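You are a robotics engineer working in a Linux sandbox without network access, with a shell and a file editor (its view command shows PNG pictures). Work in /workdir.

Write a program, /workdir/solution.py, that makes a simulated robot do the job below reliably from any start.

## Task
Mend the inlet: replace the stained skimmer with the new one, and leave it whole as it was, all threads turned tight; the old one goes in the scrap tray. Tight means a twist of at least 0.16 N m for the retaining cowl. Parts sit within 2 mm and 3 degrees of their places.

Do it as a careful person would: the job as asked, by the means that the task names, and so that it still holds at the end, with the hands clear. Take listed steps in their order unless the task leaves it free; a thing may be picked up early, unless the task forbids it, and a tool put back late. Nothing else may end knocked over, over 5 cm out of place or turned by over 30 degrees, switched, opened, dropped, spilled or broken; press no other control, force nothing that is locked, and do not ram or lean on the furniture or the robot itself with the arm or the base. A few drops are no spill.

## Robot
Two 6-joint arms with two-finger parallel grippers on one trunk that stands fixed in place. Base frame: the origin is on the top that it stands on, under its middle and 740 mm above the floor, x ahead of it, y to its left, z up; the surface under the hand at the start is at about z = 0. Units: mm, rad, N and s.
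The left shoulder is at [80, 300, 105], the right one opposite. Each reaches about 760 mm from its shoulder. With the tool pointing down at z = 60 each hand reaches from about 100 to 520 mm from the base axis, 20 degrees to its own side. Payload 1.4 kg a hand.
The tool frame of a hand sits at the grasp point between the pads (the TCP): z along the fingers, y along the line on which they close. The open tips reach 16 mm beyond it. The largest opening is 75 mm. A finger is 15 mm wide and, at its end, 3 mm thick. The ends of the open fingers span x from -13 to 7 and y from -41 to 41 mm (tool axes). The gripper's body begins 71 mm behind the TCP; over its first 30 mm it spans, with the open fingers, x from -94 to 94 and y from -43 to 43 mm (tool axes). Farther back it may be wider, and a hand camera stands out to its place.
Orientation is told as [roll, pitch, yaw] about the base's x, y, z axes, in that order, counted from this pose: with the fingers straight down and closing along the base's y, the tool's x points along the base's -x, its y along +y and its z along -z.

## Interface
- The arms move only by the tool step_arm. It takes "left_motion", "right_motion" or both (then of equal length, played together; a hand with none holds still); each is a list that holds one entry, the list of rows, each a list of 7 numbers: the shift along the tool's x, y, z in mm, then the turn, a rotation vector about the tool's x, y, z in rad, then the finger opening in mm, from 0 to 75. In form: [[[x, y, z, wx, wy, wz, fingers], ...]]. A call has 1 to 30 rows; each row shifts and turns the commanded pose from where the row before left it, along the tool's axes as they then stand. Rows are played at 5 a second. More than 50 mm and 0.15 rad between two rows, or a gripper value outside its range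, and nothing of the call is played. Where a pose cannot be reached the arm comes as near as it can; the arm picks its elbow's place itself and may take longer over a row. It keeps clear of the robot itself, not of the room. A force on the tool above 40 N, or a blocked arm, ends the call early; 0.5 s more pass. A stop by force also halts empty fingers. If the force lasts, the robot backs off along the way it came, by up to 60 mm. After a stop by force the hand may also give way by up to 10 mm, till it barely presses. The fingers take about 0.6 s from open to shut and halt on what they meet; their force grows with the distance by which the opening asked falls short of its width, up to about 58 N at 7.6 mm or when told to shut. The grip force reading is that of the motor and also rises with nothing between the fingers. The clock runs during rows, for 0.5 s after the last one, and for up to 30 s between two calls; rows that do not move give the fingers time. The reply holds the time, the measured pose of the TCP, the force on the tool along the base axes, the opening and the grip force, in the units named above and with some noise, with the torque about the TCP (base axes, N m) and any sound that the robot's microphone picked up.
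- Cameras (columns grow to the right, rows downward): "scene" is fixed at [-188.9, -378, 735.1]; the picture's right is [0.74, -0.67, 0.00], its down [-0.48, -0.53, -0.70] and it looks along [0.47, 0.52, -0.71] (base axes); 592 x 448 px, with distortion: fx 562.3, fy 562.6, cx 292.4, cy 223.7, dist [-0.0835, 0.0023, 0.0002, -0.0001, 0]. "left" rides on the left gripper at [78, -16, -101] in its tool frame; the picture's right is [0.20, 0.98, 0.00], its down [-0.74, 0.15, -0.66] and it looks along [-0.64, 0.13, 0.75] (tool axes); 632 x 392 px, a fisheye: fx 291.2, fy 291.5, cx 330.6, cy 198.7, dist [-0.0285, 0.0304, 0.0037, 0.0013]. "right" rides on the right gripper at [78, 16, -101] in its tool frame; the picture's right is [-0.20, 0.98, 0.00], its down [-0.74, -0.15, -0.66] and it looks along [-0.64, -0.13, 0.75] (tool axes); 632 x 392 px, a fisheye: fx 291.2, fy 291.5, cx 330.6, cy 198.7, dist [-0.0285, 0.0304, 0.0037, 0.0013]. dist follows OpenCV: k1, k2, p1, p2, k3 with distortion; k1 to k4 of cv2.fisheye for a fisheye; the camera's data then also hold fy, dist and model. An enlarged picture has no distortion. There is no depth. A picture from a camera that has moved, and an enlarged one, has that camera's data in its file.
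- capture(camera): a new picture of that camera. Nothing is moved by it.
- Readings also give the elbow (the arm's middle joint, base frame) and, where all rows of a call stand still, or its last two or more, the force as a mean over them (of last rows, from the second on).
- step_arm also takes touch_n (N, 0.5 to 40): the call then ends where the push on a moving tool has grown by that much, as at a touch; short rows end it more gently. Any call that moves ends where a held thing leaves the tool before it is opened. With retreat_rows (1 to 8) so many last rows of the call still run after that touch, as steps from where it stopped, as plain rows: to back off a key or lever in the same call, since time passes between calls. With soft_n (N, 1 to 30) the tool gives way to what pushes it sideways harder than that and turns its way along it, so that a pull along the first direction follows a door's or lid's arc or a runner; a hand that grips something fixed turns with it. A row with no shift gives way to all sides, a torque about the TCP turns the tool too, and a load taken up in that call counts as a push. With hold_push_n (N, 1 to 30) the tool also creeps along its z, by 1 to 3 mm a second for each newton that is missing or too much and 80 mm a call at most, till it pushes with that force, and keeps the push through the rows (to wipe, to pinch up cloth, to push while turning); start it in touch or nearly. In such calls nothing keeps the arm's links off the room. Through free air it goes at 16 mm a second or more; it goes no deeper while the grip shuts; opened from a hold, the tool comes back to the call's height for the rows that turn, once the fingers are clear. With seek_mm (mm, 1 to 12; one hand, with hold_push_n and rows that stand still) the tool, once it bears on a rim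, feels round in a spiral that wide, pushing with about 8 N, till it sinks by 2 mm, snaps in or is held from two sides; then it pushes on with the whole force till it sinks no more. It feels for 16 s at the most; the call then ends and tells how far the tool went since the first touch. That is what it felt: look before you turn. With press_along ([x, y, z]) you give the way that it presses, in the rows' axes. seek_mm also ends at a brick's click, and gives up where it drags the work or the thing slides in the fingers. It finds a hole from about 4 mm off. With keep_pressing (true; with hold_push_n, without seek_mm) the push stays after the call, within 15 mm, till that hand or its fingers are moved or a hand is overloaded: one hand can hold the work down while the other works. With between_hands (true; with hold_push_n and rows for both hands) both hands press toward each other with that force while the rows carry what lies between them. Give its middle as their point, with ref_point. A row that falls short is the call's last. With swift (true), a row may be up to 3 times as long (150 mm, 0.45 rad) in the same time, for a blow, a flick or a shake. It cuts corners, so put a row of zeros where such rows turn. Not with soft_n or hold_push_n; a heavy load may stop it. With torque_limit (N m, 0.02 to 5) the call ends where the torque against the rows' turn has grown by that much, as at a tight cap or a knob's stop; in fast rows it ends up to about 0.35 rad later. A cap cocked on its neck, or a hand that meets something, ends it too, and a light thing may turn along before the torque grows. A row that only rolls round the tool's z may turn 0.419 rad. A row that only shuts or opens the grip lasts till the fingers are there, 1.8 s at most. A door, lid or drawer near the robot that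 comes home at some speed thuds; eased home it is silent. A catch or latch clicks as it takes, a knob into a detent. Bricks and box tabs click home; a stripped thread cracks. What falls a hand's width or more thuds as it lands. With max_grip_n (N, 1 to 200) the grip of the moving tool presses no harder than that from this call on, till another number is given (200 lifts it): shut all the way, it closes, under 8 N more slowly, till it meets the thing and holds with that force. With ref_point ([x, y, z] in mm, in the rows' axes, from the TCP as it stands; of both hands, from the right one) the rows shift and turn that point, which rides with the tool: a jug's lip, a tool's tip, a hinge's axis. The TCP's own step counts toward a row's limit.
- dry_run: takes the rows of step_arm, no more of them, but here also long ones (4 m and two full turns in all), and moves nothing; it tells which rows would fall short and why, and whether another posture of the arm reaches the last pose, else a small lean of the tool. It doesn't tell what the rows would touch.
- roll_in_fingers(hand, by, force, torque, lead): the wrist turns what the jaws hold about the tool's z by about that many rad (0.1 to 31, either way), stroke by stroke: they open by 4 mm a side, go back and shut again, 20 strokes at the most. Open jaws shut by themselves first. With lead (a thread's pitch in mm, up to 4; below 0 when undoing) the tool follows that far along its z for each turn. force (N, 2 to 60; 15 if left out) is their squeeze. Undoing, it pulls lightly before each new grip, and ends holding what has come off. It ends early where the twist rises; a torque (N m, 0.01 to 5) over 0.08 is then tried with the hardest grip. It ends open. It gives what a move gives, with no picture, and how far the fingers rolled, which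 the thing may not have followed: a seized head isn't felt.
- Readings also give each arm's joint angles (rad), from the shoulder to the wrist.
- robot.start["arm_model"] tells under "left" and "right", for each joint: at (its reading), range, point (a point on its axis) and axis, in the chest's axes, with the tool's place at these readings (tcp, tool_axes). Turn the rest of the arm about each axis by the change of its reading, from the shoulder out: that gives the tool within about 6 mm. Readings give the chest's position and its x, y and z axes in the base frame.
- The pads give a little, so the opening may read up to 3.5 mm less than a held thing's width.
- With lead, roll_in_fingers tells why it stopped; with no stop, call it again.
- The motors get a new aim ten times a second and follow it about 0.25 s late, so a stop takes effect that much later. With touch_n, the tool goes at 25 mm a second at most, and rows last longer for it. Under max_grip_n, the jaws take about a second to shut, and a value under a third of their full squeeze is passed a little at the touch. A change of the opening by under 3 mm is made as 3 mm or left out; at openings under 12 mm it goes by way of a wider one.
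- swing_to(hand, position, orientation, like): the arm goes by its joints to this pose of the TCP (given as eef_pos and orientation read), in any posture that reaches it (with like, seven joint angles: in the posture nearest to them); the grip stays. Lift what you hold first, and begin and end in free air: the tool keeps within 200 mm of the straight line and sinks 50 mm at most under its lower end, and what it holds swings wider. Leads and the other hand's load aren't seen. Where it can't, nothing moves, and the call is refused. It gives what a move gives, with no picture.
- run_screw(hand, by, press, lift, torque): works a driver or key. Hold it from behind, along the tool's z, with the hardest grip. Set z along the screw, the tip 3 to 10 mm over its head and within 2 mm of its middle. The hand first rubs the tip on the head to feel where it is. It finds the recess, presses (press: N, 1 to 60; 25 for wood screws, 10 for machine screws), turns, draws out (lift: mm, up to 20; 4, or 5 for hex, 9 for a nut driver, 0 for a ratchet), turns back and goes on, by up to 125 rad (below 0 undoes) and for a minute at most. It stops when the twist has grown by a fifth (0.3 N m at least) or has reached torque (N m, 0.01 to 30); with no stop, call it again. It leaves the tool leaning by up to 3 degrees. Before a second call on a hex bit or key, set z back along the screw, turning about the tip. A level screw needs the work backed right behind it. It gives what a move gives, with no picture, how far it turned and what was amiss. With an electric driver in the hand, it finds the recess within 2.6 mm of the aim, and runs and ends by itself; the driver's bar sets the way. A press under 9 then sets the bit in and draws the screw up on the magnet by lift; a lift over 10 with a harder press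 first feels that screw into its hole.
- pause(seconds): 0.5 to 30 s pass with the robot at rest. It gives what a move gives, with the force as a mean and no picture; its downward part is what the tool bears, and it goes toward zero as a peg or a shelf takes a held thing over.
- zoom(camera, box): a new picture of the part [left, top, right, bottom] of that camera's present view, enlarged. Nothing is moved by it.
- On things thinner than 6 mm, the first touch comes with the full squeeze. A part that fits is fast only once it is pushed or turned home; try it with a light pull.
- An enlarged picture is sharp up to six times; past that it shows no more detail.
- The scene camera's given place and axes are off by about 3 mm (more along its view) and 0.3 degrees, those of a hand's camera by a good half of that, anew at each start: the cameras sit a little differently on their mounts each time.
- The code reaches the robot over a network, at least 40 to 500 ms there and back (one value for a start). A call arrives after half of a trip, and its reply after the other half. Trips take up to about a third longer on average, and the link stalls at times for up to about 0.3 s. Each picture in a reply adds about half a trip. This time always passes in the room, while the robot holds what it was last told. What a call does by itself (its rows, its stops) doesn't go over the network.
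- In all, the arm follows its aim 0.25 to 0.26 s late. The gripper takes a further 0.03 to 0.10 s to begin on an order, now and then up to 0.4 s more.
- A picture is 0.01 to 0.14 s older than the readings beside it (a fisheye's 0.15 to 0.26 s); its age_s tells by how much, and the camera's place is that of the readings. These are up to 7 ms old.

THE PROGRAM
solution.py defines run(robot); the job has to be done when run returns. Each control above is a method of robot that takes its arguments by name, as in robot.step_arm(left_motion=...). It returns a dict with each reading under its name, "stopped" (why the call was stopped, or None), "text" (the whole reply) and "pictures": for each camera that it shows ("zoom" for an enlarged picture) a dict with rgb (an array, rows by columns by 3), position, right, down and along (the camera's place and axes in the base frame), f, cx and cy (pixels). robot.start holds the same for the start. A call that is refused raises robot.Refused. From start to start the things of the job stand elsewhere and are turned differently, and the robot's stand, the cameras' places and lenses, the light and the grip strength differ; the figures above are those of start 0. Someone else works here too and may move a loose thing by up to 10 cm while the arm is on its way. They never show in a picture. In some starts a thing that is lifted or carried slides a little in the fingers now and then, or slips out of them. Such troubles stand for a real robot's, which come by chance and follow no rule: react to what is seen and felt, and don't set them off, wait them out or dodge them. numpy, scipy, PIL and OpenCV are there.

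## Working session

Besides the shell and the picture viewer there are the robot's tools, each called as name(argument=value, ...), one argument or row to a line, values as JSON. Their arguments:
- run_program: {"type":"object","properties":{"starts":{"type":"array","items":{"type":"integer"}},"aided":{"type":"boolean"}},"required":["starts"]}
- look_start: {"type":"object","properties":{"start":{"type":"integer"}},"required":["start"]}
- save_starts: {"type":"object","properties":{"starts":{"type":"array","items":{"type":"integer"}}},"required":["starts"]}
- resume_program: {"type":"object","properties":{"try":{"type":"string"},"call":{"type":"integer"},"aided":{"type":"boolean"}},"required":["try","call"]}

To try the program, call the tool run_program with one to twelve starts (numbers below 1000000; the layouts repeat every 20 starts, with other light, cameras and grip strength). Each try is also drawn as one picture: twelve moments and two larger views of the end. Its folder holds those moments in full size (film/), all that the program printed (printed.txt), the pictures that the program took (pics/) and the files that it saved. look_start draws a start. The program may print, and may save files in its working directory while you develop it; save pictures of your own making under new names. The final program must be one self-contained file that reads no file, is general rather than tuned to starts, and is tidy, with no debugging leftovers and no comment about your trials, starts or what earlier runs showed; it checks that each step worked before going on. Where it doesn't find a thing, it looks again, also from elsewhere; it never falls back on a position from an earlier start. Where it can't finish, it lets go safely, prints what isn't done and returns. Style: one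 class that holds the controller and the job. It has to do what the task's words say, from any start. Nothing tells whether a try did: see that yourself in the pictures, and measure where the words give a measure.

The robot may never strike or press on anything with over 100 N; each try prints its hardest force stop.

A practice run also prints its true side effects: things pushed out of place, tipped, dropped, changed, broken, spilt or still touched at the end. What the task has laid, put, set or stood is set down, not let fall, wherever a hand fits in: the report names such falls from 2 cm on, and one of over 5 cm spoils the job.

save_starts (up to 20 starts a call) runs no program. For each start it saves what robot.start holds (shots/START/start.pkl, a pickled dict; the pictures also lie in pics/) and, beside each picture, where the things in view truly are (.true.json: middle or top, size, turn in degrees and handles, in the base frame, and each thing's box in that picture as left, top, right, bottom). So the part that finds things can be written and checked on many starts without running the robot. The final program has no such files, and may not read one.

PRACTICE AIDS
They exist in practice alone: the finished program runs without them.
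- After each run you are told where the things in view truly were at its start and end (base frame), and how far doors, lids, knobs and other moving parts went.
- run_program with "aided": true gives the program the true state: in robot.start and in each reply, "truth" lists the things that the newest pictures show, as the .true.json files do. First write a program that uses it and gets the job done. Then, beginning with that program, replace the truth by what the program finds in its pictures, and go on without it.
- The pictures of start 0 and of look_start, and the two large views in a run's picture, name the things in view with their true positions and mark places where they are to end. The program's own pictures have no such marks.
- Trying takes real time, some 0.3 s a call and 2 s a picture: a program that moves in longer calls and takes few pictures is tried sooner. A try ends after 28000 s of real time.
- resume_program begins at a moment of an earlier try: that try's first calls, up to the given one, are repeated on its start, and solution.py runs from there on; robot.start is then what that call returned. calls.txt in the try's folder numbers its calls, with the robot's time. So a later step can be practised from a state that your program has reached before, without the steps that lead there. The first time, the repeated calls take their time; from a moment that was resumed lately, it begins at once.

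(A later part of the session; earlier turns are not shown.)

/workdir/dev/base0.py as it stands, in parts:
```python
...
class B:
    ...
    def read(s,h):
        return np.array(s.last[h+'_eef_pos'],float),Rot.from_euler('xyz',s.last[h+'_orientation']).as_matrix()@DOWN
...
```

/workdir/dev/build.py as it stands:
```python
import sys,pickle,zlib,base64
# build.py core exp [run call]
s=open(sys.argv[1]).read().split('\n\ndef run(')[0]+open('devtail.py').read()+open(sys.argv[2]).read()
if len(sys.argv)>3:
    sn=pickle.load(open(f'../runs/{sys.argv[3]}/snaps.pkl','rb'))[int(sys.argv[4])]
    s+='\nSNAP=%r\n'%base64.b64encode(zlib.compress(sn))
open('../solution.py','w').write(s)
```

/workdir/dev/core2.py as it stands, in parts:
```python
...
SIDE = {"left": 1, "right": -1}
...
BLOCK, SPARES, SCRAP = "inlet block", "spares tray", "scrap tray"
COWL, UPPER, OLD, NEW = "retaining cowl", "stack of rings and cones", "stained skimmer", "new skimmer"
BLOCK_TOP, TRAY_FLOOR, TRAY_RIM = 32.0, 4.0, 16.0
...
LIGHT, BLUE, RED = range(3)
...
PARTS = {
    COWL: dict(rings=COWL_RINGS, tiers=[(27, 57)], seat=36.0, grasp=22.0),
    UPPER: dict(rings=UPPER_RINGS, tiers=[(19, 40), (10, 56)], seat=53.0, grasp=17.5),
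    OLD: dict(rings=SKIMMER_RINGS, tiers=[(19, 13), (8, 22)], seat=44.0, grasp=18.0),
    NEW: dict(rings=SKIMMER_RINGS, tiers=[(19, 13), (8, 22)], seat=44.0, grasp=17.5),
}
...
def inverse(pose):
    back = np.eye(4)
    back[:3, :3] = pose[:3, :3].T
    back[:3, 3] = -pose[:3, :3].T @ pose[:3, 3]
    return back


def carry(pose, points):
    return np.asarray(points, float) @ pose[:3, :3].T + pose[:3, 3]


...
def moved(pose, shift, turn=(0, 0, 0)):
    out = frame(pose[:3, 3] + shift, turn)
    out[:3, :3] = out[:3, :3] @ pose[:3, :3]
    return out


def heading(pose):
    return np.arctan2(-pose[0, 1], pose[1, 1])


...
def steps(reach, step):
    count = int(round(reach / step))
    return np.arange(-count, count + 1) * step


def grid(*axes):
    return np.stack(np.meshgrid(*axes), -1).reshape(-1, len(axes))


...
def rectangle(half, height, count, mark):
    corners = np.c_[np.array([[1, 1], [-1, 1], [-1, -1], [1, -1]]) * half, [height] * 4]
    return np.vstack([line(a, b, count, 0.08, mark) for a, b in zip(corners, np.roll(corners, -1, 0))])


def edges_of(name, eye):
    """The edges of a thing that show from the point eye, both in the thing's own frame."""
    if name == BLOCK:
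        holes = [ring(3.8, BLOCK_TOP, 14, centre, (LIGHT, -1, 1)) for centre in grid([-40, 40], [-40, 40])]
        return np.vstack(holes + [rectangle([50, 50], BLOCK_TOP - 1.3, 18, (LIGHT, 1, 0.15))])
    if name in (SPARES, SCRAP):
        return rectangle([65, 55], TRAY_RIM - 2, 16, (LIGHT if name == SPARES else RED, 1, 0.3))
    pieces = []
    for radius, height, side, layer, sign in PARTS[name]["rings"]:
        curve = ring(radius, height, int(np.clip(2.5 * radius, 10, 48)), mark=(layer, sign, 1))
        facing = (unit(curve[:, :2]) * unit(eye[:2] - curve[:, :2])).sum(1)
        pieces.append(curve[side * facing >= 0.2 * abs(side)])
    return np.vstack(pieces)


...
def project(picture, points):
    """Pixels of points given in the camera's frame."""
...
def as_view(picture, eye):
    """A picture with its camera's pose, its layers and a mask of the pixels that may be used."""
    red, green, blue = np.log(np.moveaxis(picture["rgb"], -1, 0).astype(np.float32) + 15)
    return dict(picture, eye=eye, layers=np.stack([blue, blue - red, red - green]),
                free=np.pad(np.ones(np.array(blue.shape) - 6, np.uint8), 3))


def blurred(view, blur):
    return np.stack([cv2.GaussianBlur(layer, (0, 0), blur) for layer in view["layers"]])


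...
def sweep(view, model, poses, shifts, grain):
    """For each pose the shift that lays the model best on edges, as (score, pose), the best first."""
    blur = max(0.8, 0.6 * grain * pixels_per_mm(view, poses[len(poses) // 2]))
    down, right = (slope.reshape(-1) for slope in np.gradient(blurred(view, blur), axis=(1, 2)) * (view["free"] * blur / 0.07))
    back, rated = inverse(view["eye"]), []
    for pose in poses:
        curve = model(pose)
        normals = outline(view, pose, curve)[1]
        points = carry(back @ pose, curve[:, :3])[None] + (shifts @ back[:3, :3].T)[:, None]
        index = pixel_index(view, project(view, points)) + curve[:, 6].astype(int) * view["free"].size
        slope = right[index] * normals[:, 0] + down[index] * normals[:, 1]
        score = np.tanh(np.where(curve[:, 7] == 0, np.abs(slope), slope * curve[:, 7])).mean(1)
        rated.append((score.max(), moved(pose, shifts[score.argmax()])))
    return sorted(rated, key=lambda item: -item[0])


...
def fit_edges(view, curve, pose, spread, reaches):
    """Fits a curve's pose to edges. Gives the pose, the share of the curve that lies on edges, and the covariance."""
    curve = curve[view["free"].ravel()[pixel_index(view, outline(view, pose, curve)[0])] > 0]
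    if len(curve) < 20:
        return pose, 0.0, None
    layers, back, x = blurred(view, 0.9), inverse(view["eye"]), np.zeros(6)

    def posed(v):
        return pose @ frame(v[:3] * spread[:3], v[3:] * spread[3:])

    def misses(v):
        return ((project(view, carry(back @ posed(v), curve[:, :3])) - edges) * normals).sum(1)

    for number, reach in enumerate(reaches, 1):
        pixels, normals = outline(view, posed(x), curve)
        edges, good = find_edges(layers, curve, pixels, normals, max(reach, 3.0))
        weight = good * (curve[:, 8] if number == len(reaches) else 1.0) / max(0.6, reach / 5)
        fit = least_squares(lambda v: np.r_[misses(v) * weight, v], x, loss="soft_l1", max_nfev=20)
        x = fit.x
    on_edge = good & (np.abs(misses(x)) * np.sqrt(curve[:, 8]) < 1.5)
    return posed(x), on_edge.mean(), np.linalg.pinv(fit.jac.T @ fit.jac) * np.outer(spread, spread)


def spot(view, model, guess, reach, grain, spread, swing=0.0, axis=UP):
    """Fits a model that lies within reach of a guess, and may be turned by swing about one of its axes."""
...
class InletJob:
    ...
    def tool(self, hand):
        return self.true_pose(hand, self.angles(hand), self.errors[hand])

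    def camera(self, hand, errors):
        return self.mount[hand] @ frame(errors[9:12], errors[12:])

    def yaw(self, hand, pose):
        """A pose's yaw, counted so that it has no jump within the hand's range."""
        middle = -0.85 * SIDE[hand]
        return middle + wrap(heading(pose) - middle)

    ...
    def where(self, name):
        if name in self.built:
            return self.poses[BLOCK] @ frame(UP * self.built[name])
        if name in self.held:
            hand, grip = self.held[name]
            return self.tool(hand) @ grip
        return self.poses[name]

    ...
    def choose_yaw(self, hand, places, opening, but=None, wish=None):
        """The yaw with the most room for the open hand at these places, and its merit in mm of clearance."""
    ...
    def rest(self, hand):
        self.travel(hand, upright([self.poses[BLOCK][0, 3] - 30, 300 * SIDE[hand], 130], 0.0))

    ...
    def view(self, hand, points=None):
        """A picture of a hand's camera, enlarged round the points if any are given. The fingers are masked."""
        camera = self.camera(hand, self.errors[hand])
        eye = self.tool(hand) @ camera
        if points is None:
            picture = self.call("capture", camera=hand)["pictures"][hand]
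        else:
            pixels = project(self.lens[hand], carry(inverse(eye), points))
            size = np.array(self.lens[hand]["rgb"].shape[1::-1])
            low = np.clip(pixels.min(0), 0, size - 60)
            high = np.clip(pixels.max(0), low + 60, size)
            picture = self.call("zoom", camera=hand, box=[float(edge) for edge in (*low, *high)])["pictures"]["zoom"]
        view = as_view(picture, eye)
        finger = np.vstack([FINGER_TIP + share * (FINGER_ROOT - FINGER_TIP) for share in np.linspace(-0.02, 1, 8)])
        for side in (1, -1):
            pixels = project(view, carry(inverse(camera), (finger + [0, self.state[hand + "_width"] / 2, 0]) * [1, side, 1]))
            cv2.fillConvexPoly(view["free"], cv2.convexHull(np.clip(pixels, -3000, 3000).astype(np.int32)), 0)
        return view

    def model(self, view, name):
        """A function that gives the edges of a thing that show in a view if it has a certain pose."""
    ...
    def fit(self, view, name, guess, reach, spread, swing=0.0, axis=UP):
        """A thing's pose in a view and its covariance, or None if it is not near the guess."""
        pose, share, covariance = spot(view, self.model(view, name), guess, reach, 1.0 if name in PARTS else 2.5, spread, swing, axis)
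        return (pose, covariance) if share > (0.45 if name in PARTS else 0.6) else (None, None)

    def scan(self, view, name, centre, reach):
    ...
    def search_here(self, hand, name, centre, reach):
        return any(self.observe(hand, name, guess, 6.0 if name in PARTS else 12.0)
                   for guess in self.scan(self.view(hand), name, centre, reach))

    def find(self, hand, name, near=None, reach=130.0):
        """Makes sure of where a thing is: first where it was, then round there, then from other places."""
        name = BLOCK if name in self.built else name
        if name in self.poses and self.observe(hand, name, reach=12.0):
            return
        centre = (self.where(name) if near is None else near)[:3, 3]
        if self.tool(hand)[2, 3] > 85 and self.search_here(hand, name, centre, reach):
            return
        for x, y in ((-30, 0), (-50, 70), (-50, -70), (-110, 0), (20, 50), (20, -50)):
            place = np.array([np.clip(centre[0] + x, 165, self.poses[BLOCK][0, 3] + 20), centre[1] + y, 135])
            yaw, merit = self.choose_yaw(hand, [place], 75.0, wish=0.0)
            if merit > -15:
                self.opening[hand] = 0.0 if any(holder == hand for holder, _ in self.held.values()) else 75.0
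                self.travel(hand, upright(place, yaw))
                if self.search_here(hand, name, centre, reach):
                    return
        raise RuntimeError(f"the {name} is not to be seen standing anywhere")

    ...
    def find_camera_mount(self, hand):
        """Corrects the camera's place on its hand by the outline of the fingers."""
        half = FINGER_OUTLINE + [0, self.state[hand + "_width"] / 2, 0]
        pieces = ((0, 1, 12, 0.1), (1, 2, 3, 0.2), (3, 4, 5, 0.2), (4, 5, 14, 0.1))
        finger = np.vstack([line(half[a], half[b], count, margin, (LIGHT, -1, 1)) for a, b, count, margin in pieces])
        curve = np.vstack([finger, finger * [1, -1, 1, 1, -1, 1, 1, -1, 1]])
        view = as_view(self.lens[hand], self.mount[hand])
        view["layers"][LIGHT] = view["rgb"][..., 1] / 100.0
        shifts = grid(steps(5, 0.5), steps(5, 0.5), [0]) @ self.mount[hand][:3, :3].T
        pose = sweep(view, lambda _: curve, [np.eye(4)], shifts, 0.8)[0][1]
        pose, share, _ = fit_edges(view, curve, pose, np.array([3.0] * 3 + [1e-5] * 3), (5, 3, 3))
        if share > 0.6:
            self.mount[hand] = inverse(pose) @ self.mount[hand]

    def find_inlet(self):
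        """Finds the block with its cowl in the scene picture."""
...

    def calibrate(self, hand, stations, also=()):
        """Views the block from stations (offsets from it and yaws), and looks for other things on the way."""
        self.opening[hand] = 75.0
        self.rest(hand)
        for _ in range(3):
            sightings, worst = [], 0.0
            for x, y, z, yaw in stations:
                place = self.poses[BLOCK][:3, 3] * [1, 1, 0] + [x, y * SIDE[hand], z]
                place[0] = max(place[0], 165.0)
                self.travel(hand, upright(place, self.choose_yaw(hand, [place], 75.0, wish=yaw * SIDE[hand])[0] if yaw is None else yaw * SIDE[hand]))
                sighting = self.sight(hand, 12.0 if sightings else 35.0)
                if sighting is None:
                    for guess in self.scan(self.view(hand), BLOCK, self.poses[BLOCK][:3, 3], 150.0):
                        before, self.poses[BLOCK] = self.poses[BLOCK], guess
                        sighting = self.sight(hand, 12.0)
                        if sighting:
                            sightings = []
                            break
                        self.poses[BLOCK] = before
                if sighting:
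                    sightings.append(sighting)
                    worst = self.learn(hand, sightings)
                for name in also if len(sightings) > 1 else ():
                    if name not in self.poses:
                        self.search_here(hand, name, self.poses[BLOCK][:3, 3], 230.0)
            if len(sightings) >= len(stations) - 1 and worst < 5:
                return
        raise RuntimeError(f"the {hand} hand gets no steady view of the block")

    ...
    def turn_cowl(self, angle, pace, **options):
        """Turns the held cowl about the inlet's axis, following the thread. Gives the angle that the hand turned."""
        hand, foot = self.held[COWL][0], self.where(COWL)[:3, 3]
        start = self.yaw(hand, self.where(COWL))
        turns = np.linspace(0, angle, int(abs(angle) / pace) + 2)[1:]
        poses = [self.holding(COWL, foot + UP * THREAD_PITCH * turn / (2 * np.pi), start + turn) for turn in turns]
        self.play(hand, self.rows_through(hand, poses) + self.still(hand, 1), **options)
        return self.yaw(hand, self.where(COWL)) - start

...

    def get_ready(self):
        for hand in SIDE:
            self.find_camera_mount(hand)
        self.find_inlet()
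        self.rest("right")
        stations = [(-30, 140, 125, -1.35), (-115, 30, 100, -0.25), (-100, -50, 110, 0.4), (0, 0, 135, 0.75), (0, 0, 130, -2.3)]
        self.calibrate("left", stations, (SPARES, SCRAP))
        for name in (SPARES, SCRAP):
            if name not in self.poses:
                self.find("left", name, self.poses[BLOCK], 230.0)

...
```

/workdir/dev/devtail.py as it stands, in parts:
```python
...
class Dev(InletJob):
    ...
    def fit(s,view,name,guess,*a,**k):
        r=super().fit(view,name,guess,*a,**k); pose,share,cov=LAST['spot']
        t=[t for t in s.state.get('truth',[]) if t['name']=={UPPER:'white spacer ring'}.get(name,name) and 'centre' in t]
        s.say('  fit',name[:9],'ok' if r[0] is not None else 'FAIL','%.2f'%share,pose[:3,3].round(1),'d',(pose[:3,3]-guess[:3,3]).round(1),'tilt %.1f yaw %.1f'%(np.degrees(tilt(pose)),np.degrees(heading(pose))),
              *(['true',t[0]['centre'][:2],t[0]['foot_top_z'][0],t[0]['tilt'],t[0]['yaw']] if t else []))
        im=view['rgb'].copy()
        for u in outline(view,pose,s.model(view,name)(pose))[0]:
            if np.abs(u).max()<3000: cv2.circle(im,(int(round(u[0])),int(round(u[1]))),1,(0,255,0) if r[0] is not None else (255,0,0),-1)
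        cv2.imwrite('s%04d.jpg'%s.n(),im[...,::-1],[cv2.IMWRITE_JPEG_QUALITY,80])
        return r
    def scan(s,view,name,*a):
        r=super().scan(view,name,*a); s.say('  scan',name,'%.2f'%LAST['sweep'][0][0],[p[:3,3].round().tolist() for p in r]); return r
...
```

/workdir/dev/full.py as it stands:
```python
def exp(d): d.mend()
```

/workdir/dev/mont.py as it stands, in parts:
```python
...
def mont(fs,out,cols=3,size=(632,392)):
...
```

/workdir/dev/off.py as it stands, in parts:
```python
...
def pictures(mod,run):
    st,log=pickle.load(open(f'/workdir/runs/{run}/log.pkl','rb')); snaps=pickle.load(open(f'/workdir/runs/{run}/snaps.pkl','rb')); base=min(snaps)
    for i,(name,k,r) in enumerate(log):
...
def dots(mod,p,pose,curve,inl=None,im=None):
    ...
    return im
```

View /workdir/pics/m.png

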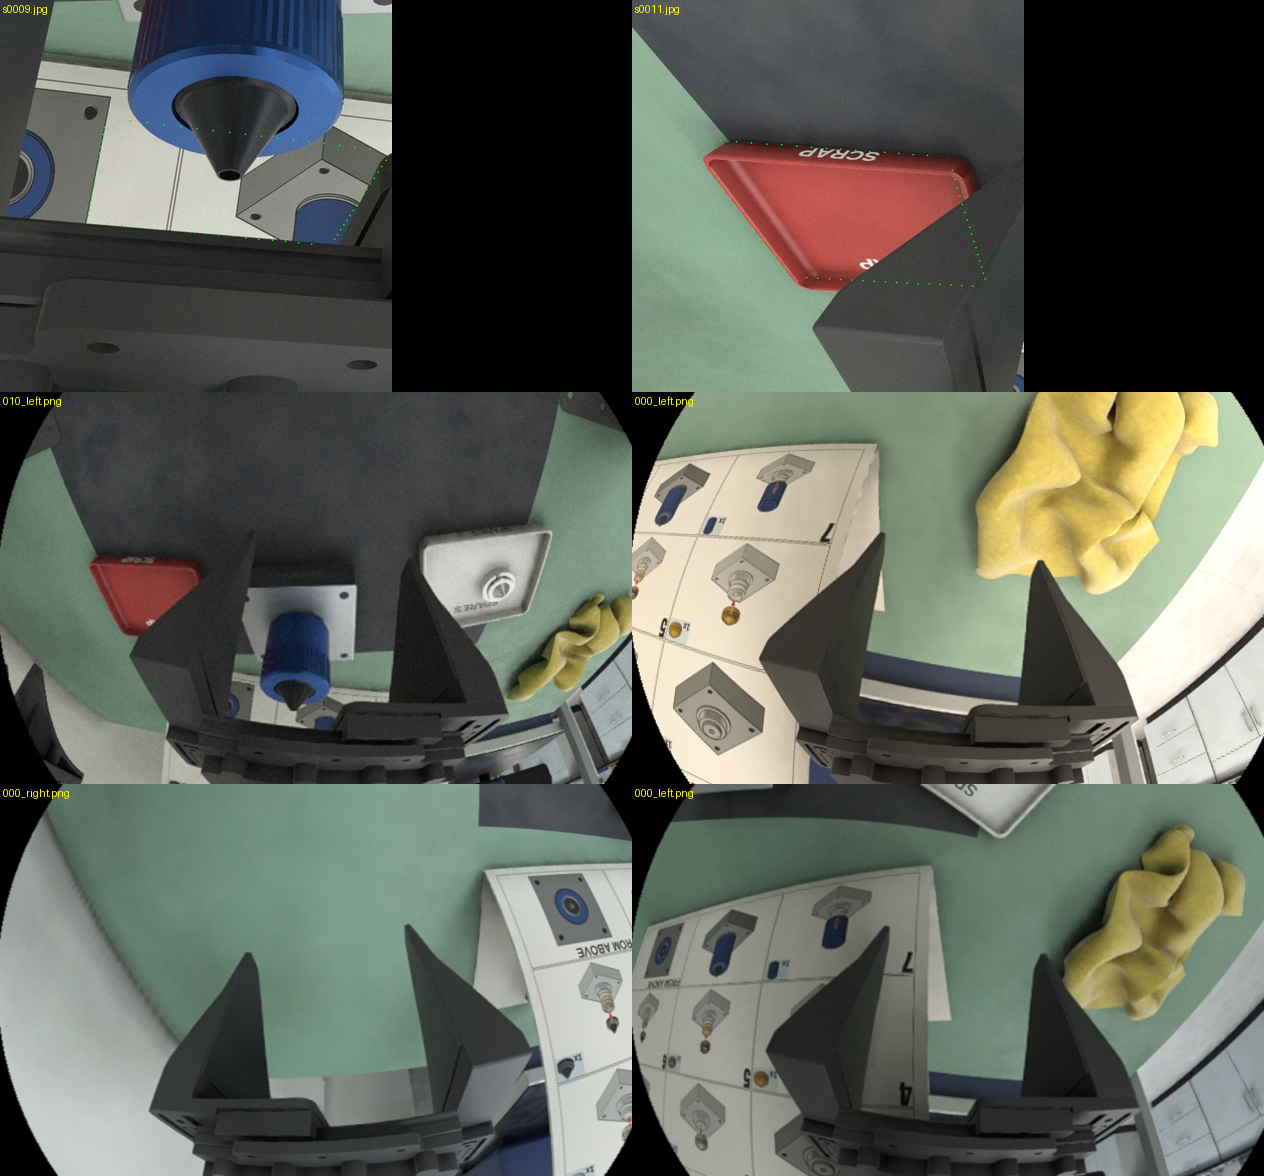

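```bash
cd /workdir/dev; cp core2.py core3.py; python3 - <<'E'
import re
s=open('core3.py').read()
def rep(a,b,n=1):
    global s
    assert s.count(a)>=1,(a,s.count(a)); s=s.replace(a,b)
rep('''        return rectangle([65, 55], TRAY_RIM - 2, 16, (LIGHT if name == SPARES else RED, 1, 0.3))
''','''        mark = (LIGHT if name == SPARES else RED, 1, 0.3)
        foot, rim = rectangle([64, 54], 1, 16, mark), rectangle([65, 55], TRAY_RIM - 1, 16, mark)
        return np.where(np.cross(foot[:, 3:6], eye - foot[:, :3])[:, 2:] < 0, foot, rim)
''')
rep('''Gives the pose, the share of the curve that lies on edges, and the covariance."""''','''Gives the pose, which of the points in view lie on edges, and the covariance."""''')
rep("return pose, 0.0, None","return pose, np.zeros(1), None")
rep("return posed(x), on_edge.mean(), np","return posed(x), on_edge, np")
rep('''        pose, share, covariance = spot(view, self.model(view, name), guess, reach, 1.0 if name in PARTS else 2.5, spread, swing, axis)
        return (pose, covariance) if share > (0.45 if name in PARTS else 0.6) else (None, None)
''','''        pose, on_edge, covariance = spot(view, self.model(view, name), guess, reach, 1.0 if name in PARTS else 2.5, spread, swing, axis)
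        share, count = (0.45, 30) if name in PARTS else (0.6, 20) if name == BLOCK else (0.7, 36)
        return (pose, covariance) if on_edge.mean() > share and on_edge.sum() >= count else (None, None)
''')
rep("pose, share, _ = fit_edges(view, curve, pose, np.array([3.0] * 3 + [1e-5] * 3), (5, 3, 3))\n        if share > 0.6:","pose, on_edge, _ = fit_edges(view, curve, pose, np.array([3.0] * 3 + [1e-5] * 3), (5, 3, 3))\n        if on_edge.mean() > 0.6:")
rep("start = self.yaw(hand, self.where(COWL))","start = self.yaw(hand, self.tool(hand))")
rep("return self.yaw(hand, self.where(COWL)) - start","return self.yaw(hand, self.tool(hand)) - start")
open('core3.py','w').write(s)
E
cat > t3.py <<'E'
import core3 as m,off,numpy as np,cv2,mont
from core3 import *
P={n:(name,cam,p,j) for n,name,cam,p,j in off.pictures(m,'015_start0')}
name,cam,p,j=P[8]
C=j.camera('left',j.errors['left'])
def ray(u):
    best=least_squares(lambda v:project(p,np.array([v[0],v[1],1.]))-u,[0,0]).x
    return C[:3,:3]@np.array([*best,1])
for u in [(130,263),(165,330),(252,142),(222,315),(300,322),(505,310),(500,330),(483,272),(412,168),(390,312),(345,315),(200,390),(480,390)]:
    d=ray(np.array(u)); o=C[:3,3]
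    print(u,[ (o+d*(x-o[0])/d[0]).round(0).tolist() for x in (7,-10,-30,-60)], (o+d*(-71-o[2])/d[2]).round(0))
E
python3 t3.py
```

```text
(130, 263) [[7.0, -61.0, -63.0], [-10.0, -72.0, -53.0], [-30.0, -84.0, -42.0], [-60.0, -104.0, -25.0]] [ 22. -51. -71.]
(165, 330) [[7.0, -43.0, -79.0], [-10.0, -50.0, -74.0], [-30.0, -58.0, -67.0], [-60.0, -69.0, -58.0]] [-19. -53. -71.]
(252, 142) [[7.0, -38.0, 9.0], [-10.0, -43.0, 36.0], [-30.0, -49.0, 68.0], [-60.0, -58.0, 116.0]] [ 57. -22. -71.]
(222, 315) [[7.0, -30.0, -72.0], [-10.0, -33.0, -64.0], [-30.0, -37.0, -56.0], [-60.0, -43.0, -43.0]] [  5. -30. -71.]
(300, 322) [[7.0, -10.0, -70.0], [-10.0, -8.0, -63.0], [-30.0, -6.0, -54.0], [-60.0, -4.0, -40.0]] [  8. -10. -71.]
(505, 310) [[7.0, 60.0, -65.0], [-10.0, 78.0, -56.0], [-30.0, 100.0, -46.0], [-60.0, 133.0, -30.0]] [ 18.  48. -71.]
(500, 330) [[7.0, 54.0, -73.0], [-10.0, 71.0, -66.0], [-30.0, 92.0, -57.0], [-60.0, 122.0, -45.0]] [  3.  58. -71.]
(483, 272) [[7.0, 55.0, -49.0], [-10.0, 73.0, -36.0], [-30.0, 94.0, -21.0], [-60.0, 125.0, 2.0]] [ 36.  25. -71.]
(412, 168) [[7.0, 38.0, 10.0], [-10.0, 52.0, 38.0], [-30.0, 68.0, 70.0], [-60.0, 91.0, 119.0]] [ 57.  -1. -71.]
(390, 312) [[7.0, 15.0, -65.0], [-10.0, 23.0, -57.0], [-30.0, 32.0, -46.0], [-60.0, 46.0, -31.0]] [ 18.  10. -71.]
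(345, 315) [[7.0, 2.0, -67.0], [-10.0, 7.0, -59.0], [-30.0, 12.0, -49.0], [-60.0, 20.0, -34.0]] [ 15.  -0. -71.]
(200, 390) [[7.0, -31.0, -92.0], [-10.0, -35.0, -90.0], [-30.0, -40.0, -87.0], [-60.0, -46.0, -83.0]] [-145.  -65.  -71.]
(480, 390) [[7.0, 40.0, -91.0], [-10.0, 54.0, -89.0], [-30.0, 70.0, -85.0], [-60.0, 94.0, -81.0]] [-126.  148.  -71.]
```

```bash
cd /workdir/dev; cat > ed.py <<'E'
class Ed:
    def __init__(s,f='/workdir/dev/core3.py'): s.f=f; s.s=open(f).read()
    def __call__(s,a,b):
        assert s.s.count(a)==1,(s.s.count(a),a); s.s=s.s.replace(a,b)
    def method(s,name,new):
        import re
        m=re.search(r'^    (@staticmethod\n    )?def %s\(.*?(?=^    (?:def |@|# ----)|^def |\Z)'%name,s.s,re.S|re.M); assert m,name
        s.s=s.s[:m.start()]+(new.strip('\n')+'\n\n' if new.strip() else '')+s.s[m.end():]
    def func(s,name,new):
        import re
        m=re.search(r'^def %s\(.*?(?=^(?:def |class |# ----))'%name,s.s,re.S|re.M); assert m,name
        s.s=s.s[:m.start()]+(new.strip('\n')+'\n\n\n' if new.strip() else '')+s.s[m.end():]
    def __enter__(s): return s
    def __exit__(s,t,*a):
        if t is None: compile(s.s,s.f,'exec'); open(s.f,'w').write(s.s)
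E
python3 - <<'E'
from ed import Ed
with Ed() as rep:
    rep('''        for side in (1, -1):
            pixels = project(view, carry(inverse(camera), (finger + [0, self.state[hand + "_width"] / 2, 0]) * [1, side, 1]))
''','''        finger = finger + [0, self.state[hand + "_width"] / 2, 0]
        for piece in (finger, finger * [1, -1, 1], grid([7], steps(64, 16), [-64, -101])):
            pixels = project(view, carry(inverse(camera), piece))
''')
    rep("The fingers are masked.","The gripper is masked.")
    rep('''    down, right = (slope.reshape(-1) for slope in np.gradient(blurred(view, blur), axis=(1, 2)) * (view["free"] * blur / 0.07))
''','''    free = cv2.erode(view["free"], np.ones((2 * int(1.5 * blur) + 1,) * 2, np.uint8))
    down, right = (slope.reshape(-1) for slope in np.gradient(blurred(view, blur), axis=(1, 2)) * (free * blur / 0.07))
''')
    rep("curve[:, 6].astype(int) * view[\"free\"].size","curve[:, 6].astype(int) * free.size")
with Ed('devtail.py') as rep:
    rep("pose,share,cov=LAST['spot']","pose,oe,cov=LAST['spot']")
    rep("'%.2f'%share,","'%.2f/%d'%(oe.mean(),oe.sum()),")
E
cat > t3.py <<'E'
import core3 as m,off,numpy as np,cv2,mont,time
from core3 import *
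P={n:(name,cam,p,j) for n,name,cam,p,j in off.pictures(m,'015_start0')}
_s=m.sweep; L={}
def sw(*a):
    r=_s(*a); L['r']=r; return r
m.sweep=sw
name,cam,p,j=P[8]
j.call=lambda n,**k:{'pictures':{cam:p,'zoom':p}}
v=j.view('left'); im=p['rgb'].copy(); im[v['free']==0]//=3
for nm in (SPARES,SCRAP):
    t=time.time(); c=j.scan(v,nm,j.poses[BLOCK][:3,3],230.); R=L['r']
    for q in c:
        sc=[s for s,x in R if x is q][0]
        pose,oe,cov=spot(v,j.model(v,nm),q,12.,2.5,[3,3,3,.002,.002,.05],.15)
        print(nm,'%.2f'%sc,q[:2,3],pose[:3,3],np.degrees(heading(pose)).round(1),oe.mean().round(2),oe.sum(),'%.1fs'%(time.time()-t))
        im=off.dots(m,p,inverse(v['eye'])@pose,j.model(v,nm)(pose),im=im)
mont.mont([im],'/workdir/pics/m.png',1,(1264,784))
E
python3 t3.py
```

```text
spares tray 0.51 [ 138.66 -201.84] [ 138.98 -215.56  -16.66] 25.4 0.33 21 1.9s
spares tray 0.46 [264.66 152.16] [275.56 165.19 -12.11] 99.5 0.95 38 2.0s
spares tray 0.44 [156.66 254.16] [156.7  264.98 -13.75] 0.0 0.54 32 2.1s
scrap tray 0.49 [ 270.66 -171.84] [ 272.22 -165.75    0.8 ] 82.7 0.97 31 1.8s
scrap tray 0.29 [258.66 164.16] [256.08 163.9    2.23] 99.3 0.55 24 1.9s
scrap tray 0.22 [360.66  74.16] [380.32  72.45  -7.75] 85.5 0.56 14 2.0s
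```

View /workdir/pics/m.png

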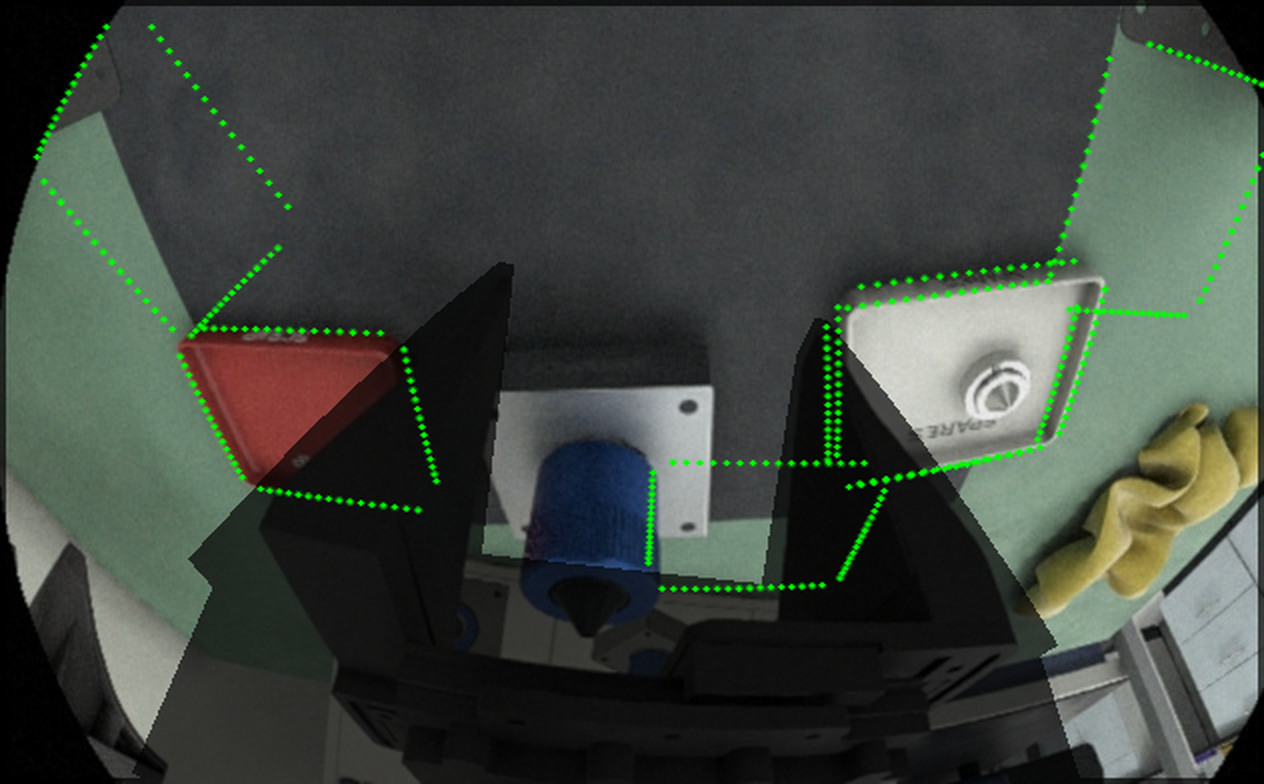

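```bash
cd /workdir/dev; python3 - <<'E'
from ed import Ed
with Ed() as rep:
    rep('''        foot, rim = rectangle([64, 54], 1, 16, mark), rectangle([65, 55], TRAY_RIM - 1, 16, mark)
        return np.where(np.cross(foot[:, 3:6], eye - foot[:, :3])[:, 2:] < 0, foot, rim)
''','''        foot, floor, rim = (rectangle([65 - inset, 55 - inset], height, 16, mark) for inset, height in ((1, 1), (4, 5), (0.5, 15.5)))
        near = np.cross(foot[:, 3:6], eye - foot[:, :3])[:, 2:] < 0
        return np.where(near, foot, rim) if name == SCRAP else np.vstack([rim, np.where(near, foot, floor)[::2]])
''')
    rep('''    return dict(picture, eye=eye, layers=np.stack([blue, blue - red, red - green]),
                free=np.pad(np.ones(np.array(blue.shape) - 6, np.uint8), 3))
''','''    rows, columns = np.indices(blue.shape)[:, 3:-3, 3:-3]
    lit = np.hypot(columns - picture["cx"], rows - picture["cy"]) < (1.1 * picture["f"] if picture.get("model") == "fisheye" else np.inf)
    return dict(picture, eye=eye, layers=np.stack([blue, blue - red, red - green]), free=np.pad(lit.astype(np.uint8), 3))
''')
    rep("(0.6, 20) if name == BLOCK else (0.7, 36)","(0.6, 20) if name == BLOCK else (0.65, 45) if name == SPARES else (0.75, 30)")
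    rep("for x, y in ((-30, 0), (-50, 70)","for x, y in ((0, 0), (-50, 70)")
    rep('''        if self.tool(hand)[2, 3] > 85 and self.search_here''','''        if self.tool(hand)[2, 3] > 85 and np.linalg.norm((self.tool(hand)[:3, 3] - centre)[:2]) < 80 and self.search_here''')
    rep('''    def calibrate(self, hand, stations, also=()):
        """Views the block from stations (offsets from it and yaws), and looks for other things on the way."""
''','''    def calibrate(self, hand, stations):
        """Views the block from stations, each an offset from it and a yaw."""
''')
    rep("self.choose_yaw(hand, [place], 75.0, wish=yaw * SIDE[hand])[0] if yaw is None else yaw * SIDE[hand]","yaw * SIDE[hand]")
    rep('''                for name in also if len(sightings) > 1 else ():
                    if name not in self.poses:
                        self.search_here(hand, name, self.poses[BLOCK][:3, 3], 230.0)
''','')
    rep.method('get_ready','''
    def get_ready(self):
        for hand in SIDE:
            self.find_camera_mount(hand)
        self.find_inlet()
        self.find("right", SCRAP, moved(self.poses[BLOCK], [-10, -175, 0]))
        self.rest("right")
        self.calibrate("left", [(-30, 140, 125, -1.35), (-115, 30, 100, -0.25), (-100, -50, 110, 0.4), (0, 0, 135, 0.75), (0, 0, 130, -2.3)])
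        self.find("left", SPARES, moved(self.poses[BLOCK], [-10, 175, 0]))
''')
E
python3 t3.py; python3 build.py core3.py full.py
```

```text
spares tray 0.47 [258.66 152.16] [256.61 164.31   1.75] 99.2 0.95 63 2.4s
spares tray 0.39 [336.66 266.16] [344.82 264.61   8.09] 111.0 0.28 21 2.5s
spares tray 0.31 [ 294.66 -105.84] [ 289.05 -105.73   10.64] 71.9 0.38 20 2.6s
scrap tray 0.49 [ 270.66 -171.84] [ 272.26 -165.7     0.76] 82.7 0.97 31 1.8s
scrap tray 0.28 [258.66 164.16] [256.04 163.97   2.16] 99.3 0.55 24 1.9s
scrap tray 0.22 [360.66  74.16] [380.32  72.45  -7.75] 85.5 0.56 14 2.0s
```

run_program(
  starts=[0,17],
  aided=true,
)

```text
start 0: the program ran to its end; ended at 461 s after 343 calls; force stops 0; side effects: wi insulator on the floor; picture: runs/016_start0/film.png
truly, at the start (base frame, mm): new skimmer middle [265.0, 184.0, 15.0], turned -12.0 degrees; gas cone middle [290.0, -10.0, 95.0], turned -90.0 degrees; retaining cowl middle [290.0, -10.0, 64.0], turned -90.0 degrees; scrap tray top [274.0, -166.0, 4.0], turned -98.0 degrees; yellow duster middle [408.0, 396.0, 17.0], its own corners [[301.0, 466.0, 1.0], [304.0, 364.0, 1.0], [497.0, 387.0, 1.0], [448.0, 505.0, 1.0]], 33% lying open; scrap tray middle [274.0, -166.0, 8.0], turned -98.0 degrees; spares tray middle [260.0, 166.0, 8.0], turned -81.0 degrees; ion inlet leaflet middle [533.0, -14.0, 133.0], turned -107.0 degrees; inlet block middle [290.0, -10.0, 24.0], turned -90.0 degrees
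truly, at the end (base frame, mm): new skimmer middle [290.0, -10.0, 55.0], turned -16.0 degrees; white spacer ring middle [145.0, -78.0, 7.0], turned -97.0 degrees; sampling cone middle [330.0, 189.0, 10.0], turned 152.0 degrees; gas cone middle [323.0, 56.0, 11.0], turned -7.0 degrees; retaining cowl middle [166.0, 12.0, 29.0], turned -35.0 degrees; stained skimmer middle [274.0, -166.0, 15.0], turned -120.0 degrees; scrap tray top [274.0, -166.0, 4.0], turned -98.0 degrees; scrap tray middle [274.0, -166.0, 8.0], turned -98.0 degrees; spares tray middle [255.0, 165.0, 8.0], turned -79.0 degrees; yellow duster middle [410.0, 395.0, 15.0], its own corners [[301.0, 466.0, 1.0], [304.0, 364.0, 1.0], [501.0, 385.0, 1.0], [448.0, 506.0, 1.0]], 35% lying open; inlet block middle [290.0, -10.0, 24.0], turned -90.0 degrees; ion inlet leaflet middle [533.0, -14.0, 133.0], turned -107.0 degrees
the stack of rings and cones does not sit in its place; trying again
the stack of rings and cones is not to be seen standing anywhere; trying again
the stack of rings and cones is not to be seen standing anywhere; trying again
Stopped because the stack of rings and cones is not to be seen standing anywhere. Not done: fit the rings and cones; screw the cowl on tight.

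start 17: the program ran to its end; ended at 707 s after 439 calls; force stops 0; side effects: none; picture: runs/016_start17/film.png
truly, at the start (base frame, mm): new skimmer middle [301.0, 250.0, 15.0], turned 26.0 degrees; gas cone middle [290.0, 90.0, 95.0], turned -90.0 degrees; retaining cowl middle [290.0, 90.0, 64.0], turned -90.0 degrees; scrap tray top [251.0, -82.0, 4.0], turned -74.0 degrees; spares tray middle [293.0, 272.0, 8.0], turned -89.0 degrees; yellow duster middle [408.0, 496.0, 17.0], its own corners [[301.0, 566.0, 1.0], [304.0, 464.0, 1.0], [497.0, 487.0, 1.0], [448.0, 605.0, 1.0]], 33% lying open; inlet block middle [290.0, 90.0, 24.0], turned -90.0 degrees; scrap tray middle [251.0, -82.0, 8.0], turned -74.0 degrees; ion inlet leaflet middle [488.0, -7.0, 133.0], turned -87.0 degrees
truly, at the end (base frame, mm): new skimmer middle [291.0, 89.0, 55.0], turned 24.0 degrees; white spacer ring middle [291.0, 89.0, 60.0], turned -93.0 degrees; sampling cone middle [291.0, 89.0, 73.0], turned -93.0 degrees; beige insulator ring middle [291.0, 89.0, 78.0], turned -93.0 degrees; gas cone middle [291.0, 89.0, 95.0], turned -93.0 degrees; retaining cowl middle [291.0, 90.0, 64.0], turned 6.0 degrees; stained skimmer middle [250.0, -82.0, 15.0], turned -42.0 degrees; scrap tray top [251.0, -82.0, 4.0], turned -74.0 degrees; spares tray middle [293.0, 272.0, 8.0], turned -89.0 degrees; inlet block middle [291.0, 90.0, 24.0], turned -93.0 degrees; scrap tray middle [251.0, -82.0, 8.0], turned -74.0 degrees; yellow duster middle [408.0, 496.0, 17.0], its own corners [[301.0, 566.0, 1.0], [304.0, 464.0, 1.0], [497.0, 487.0, 1.0], [448.0, 605.0, 1.0]], 33% lying open; ion inlet leaflet middle [488.0, -7.0, 133.0], turned -87.0 degrees
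the new skimmer does not sit in the fingers as it should; trying again
The inlet is mended.
```

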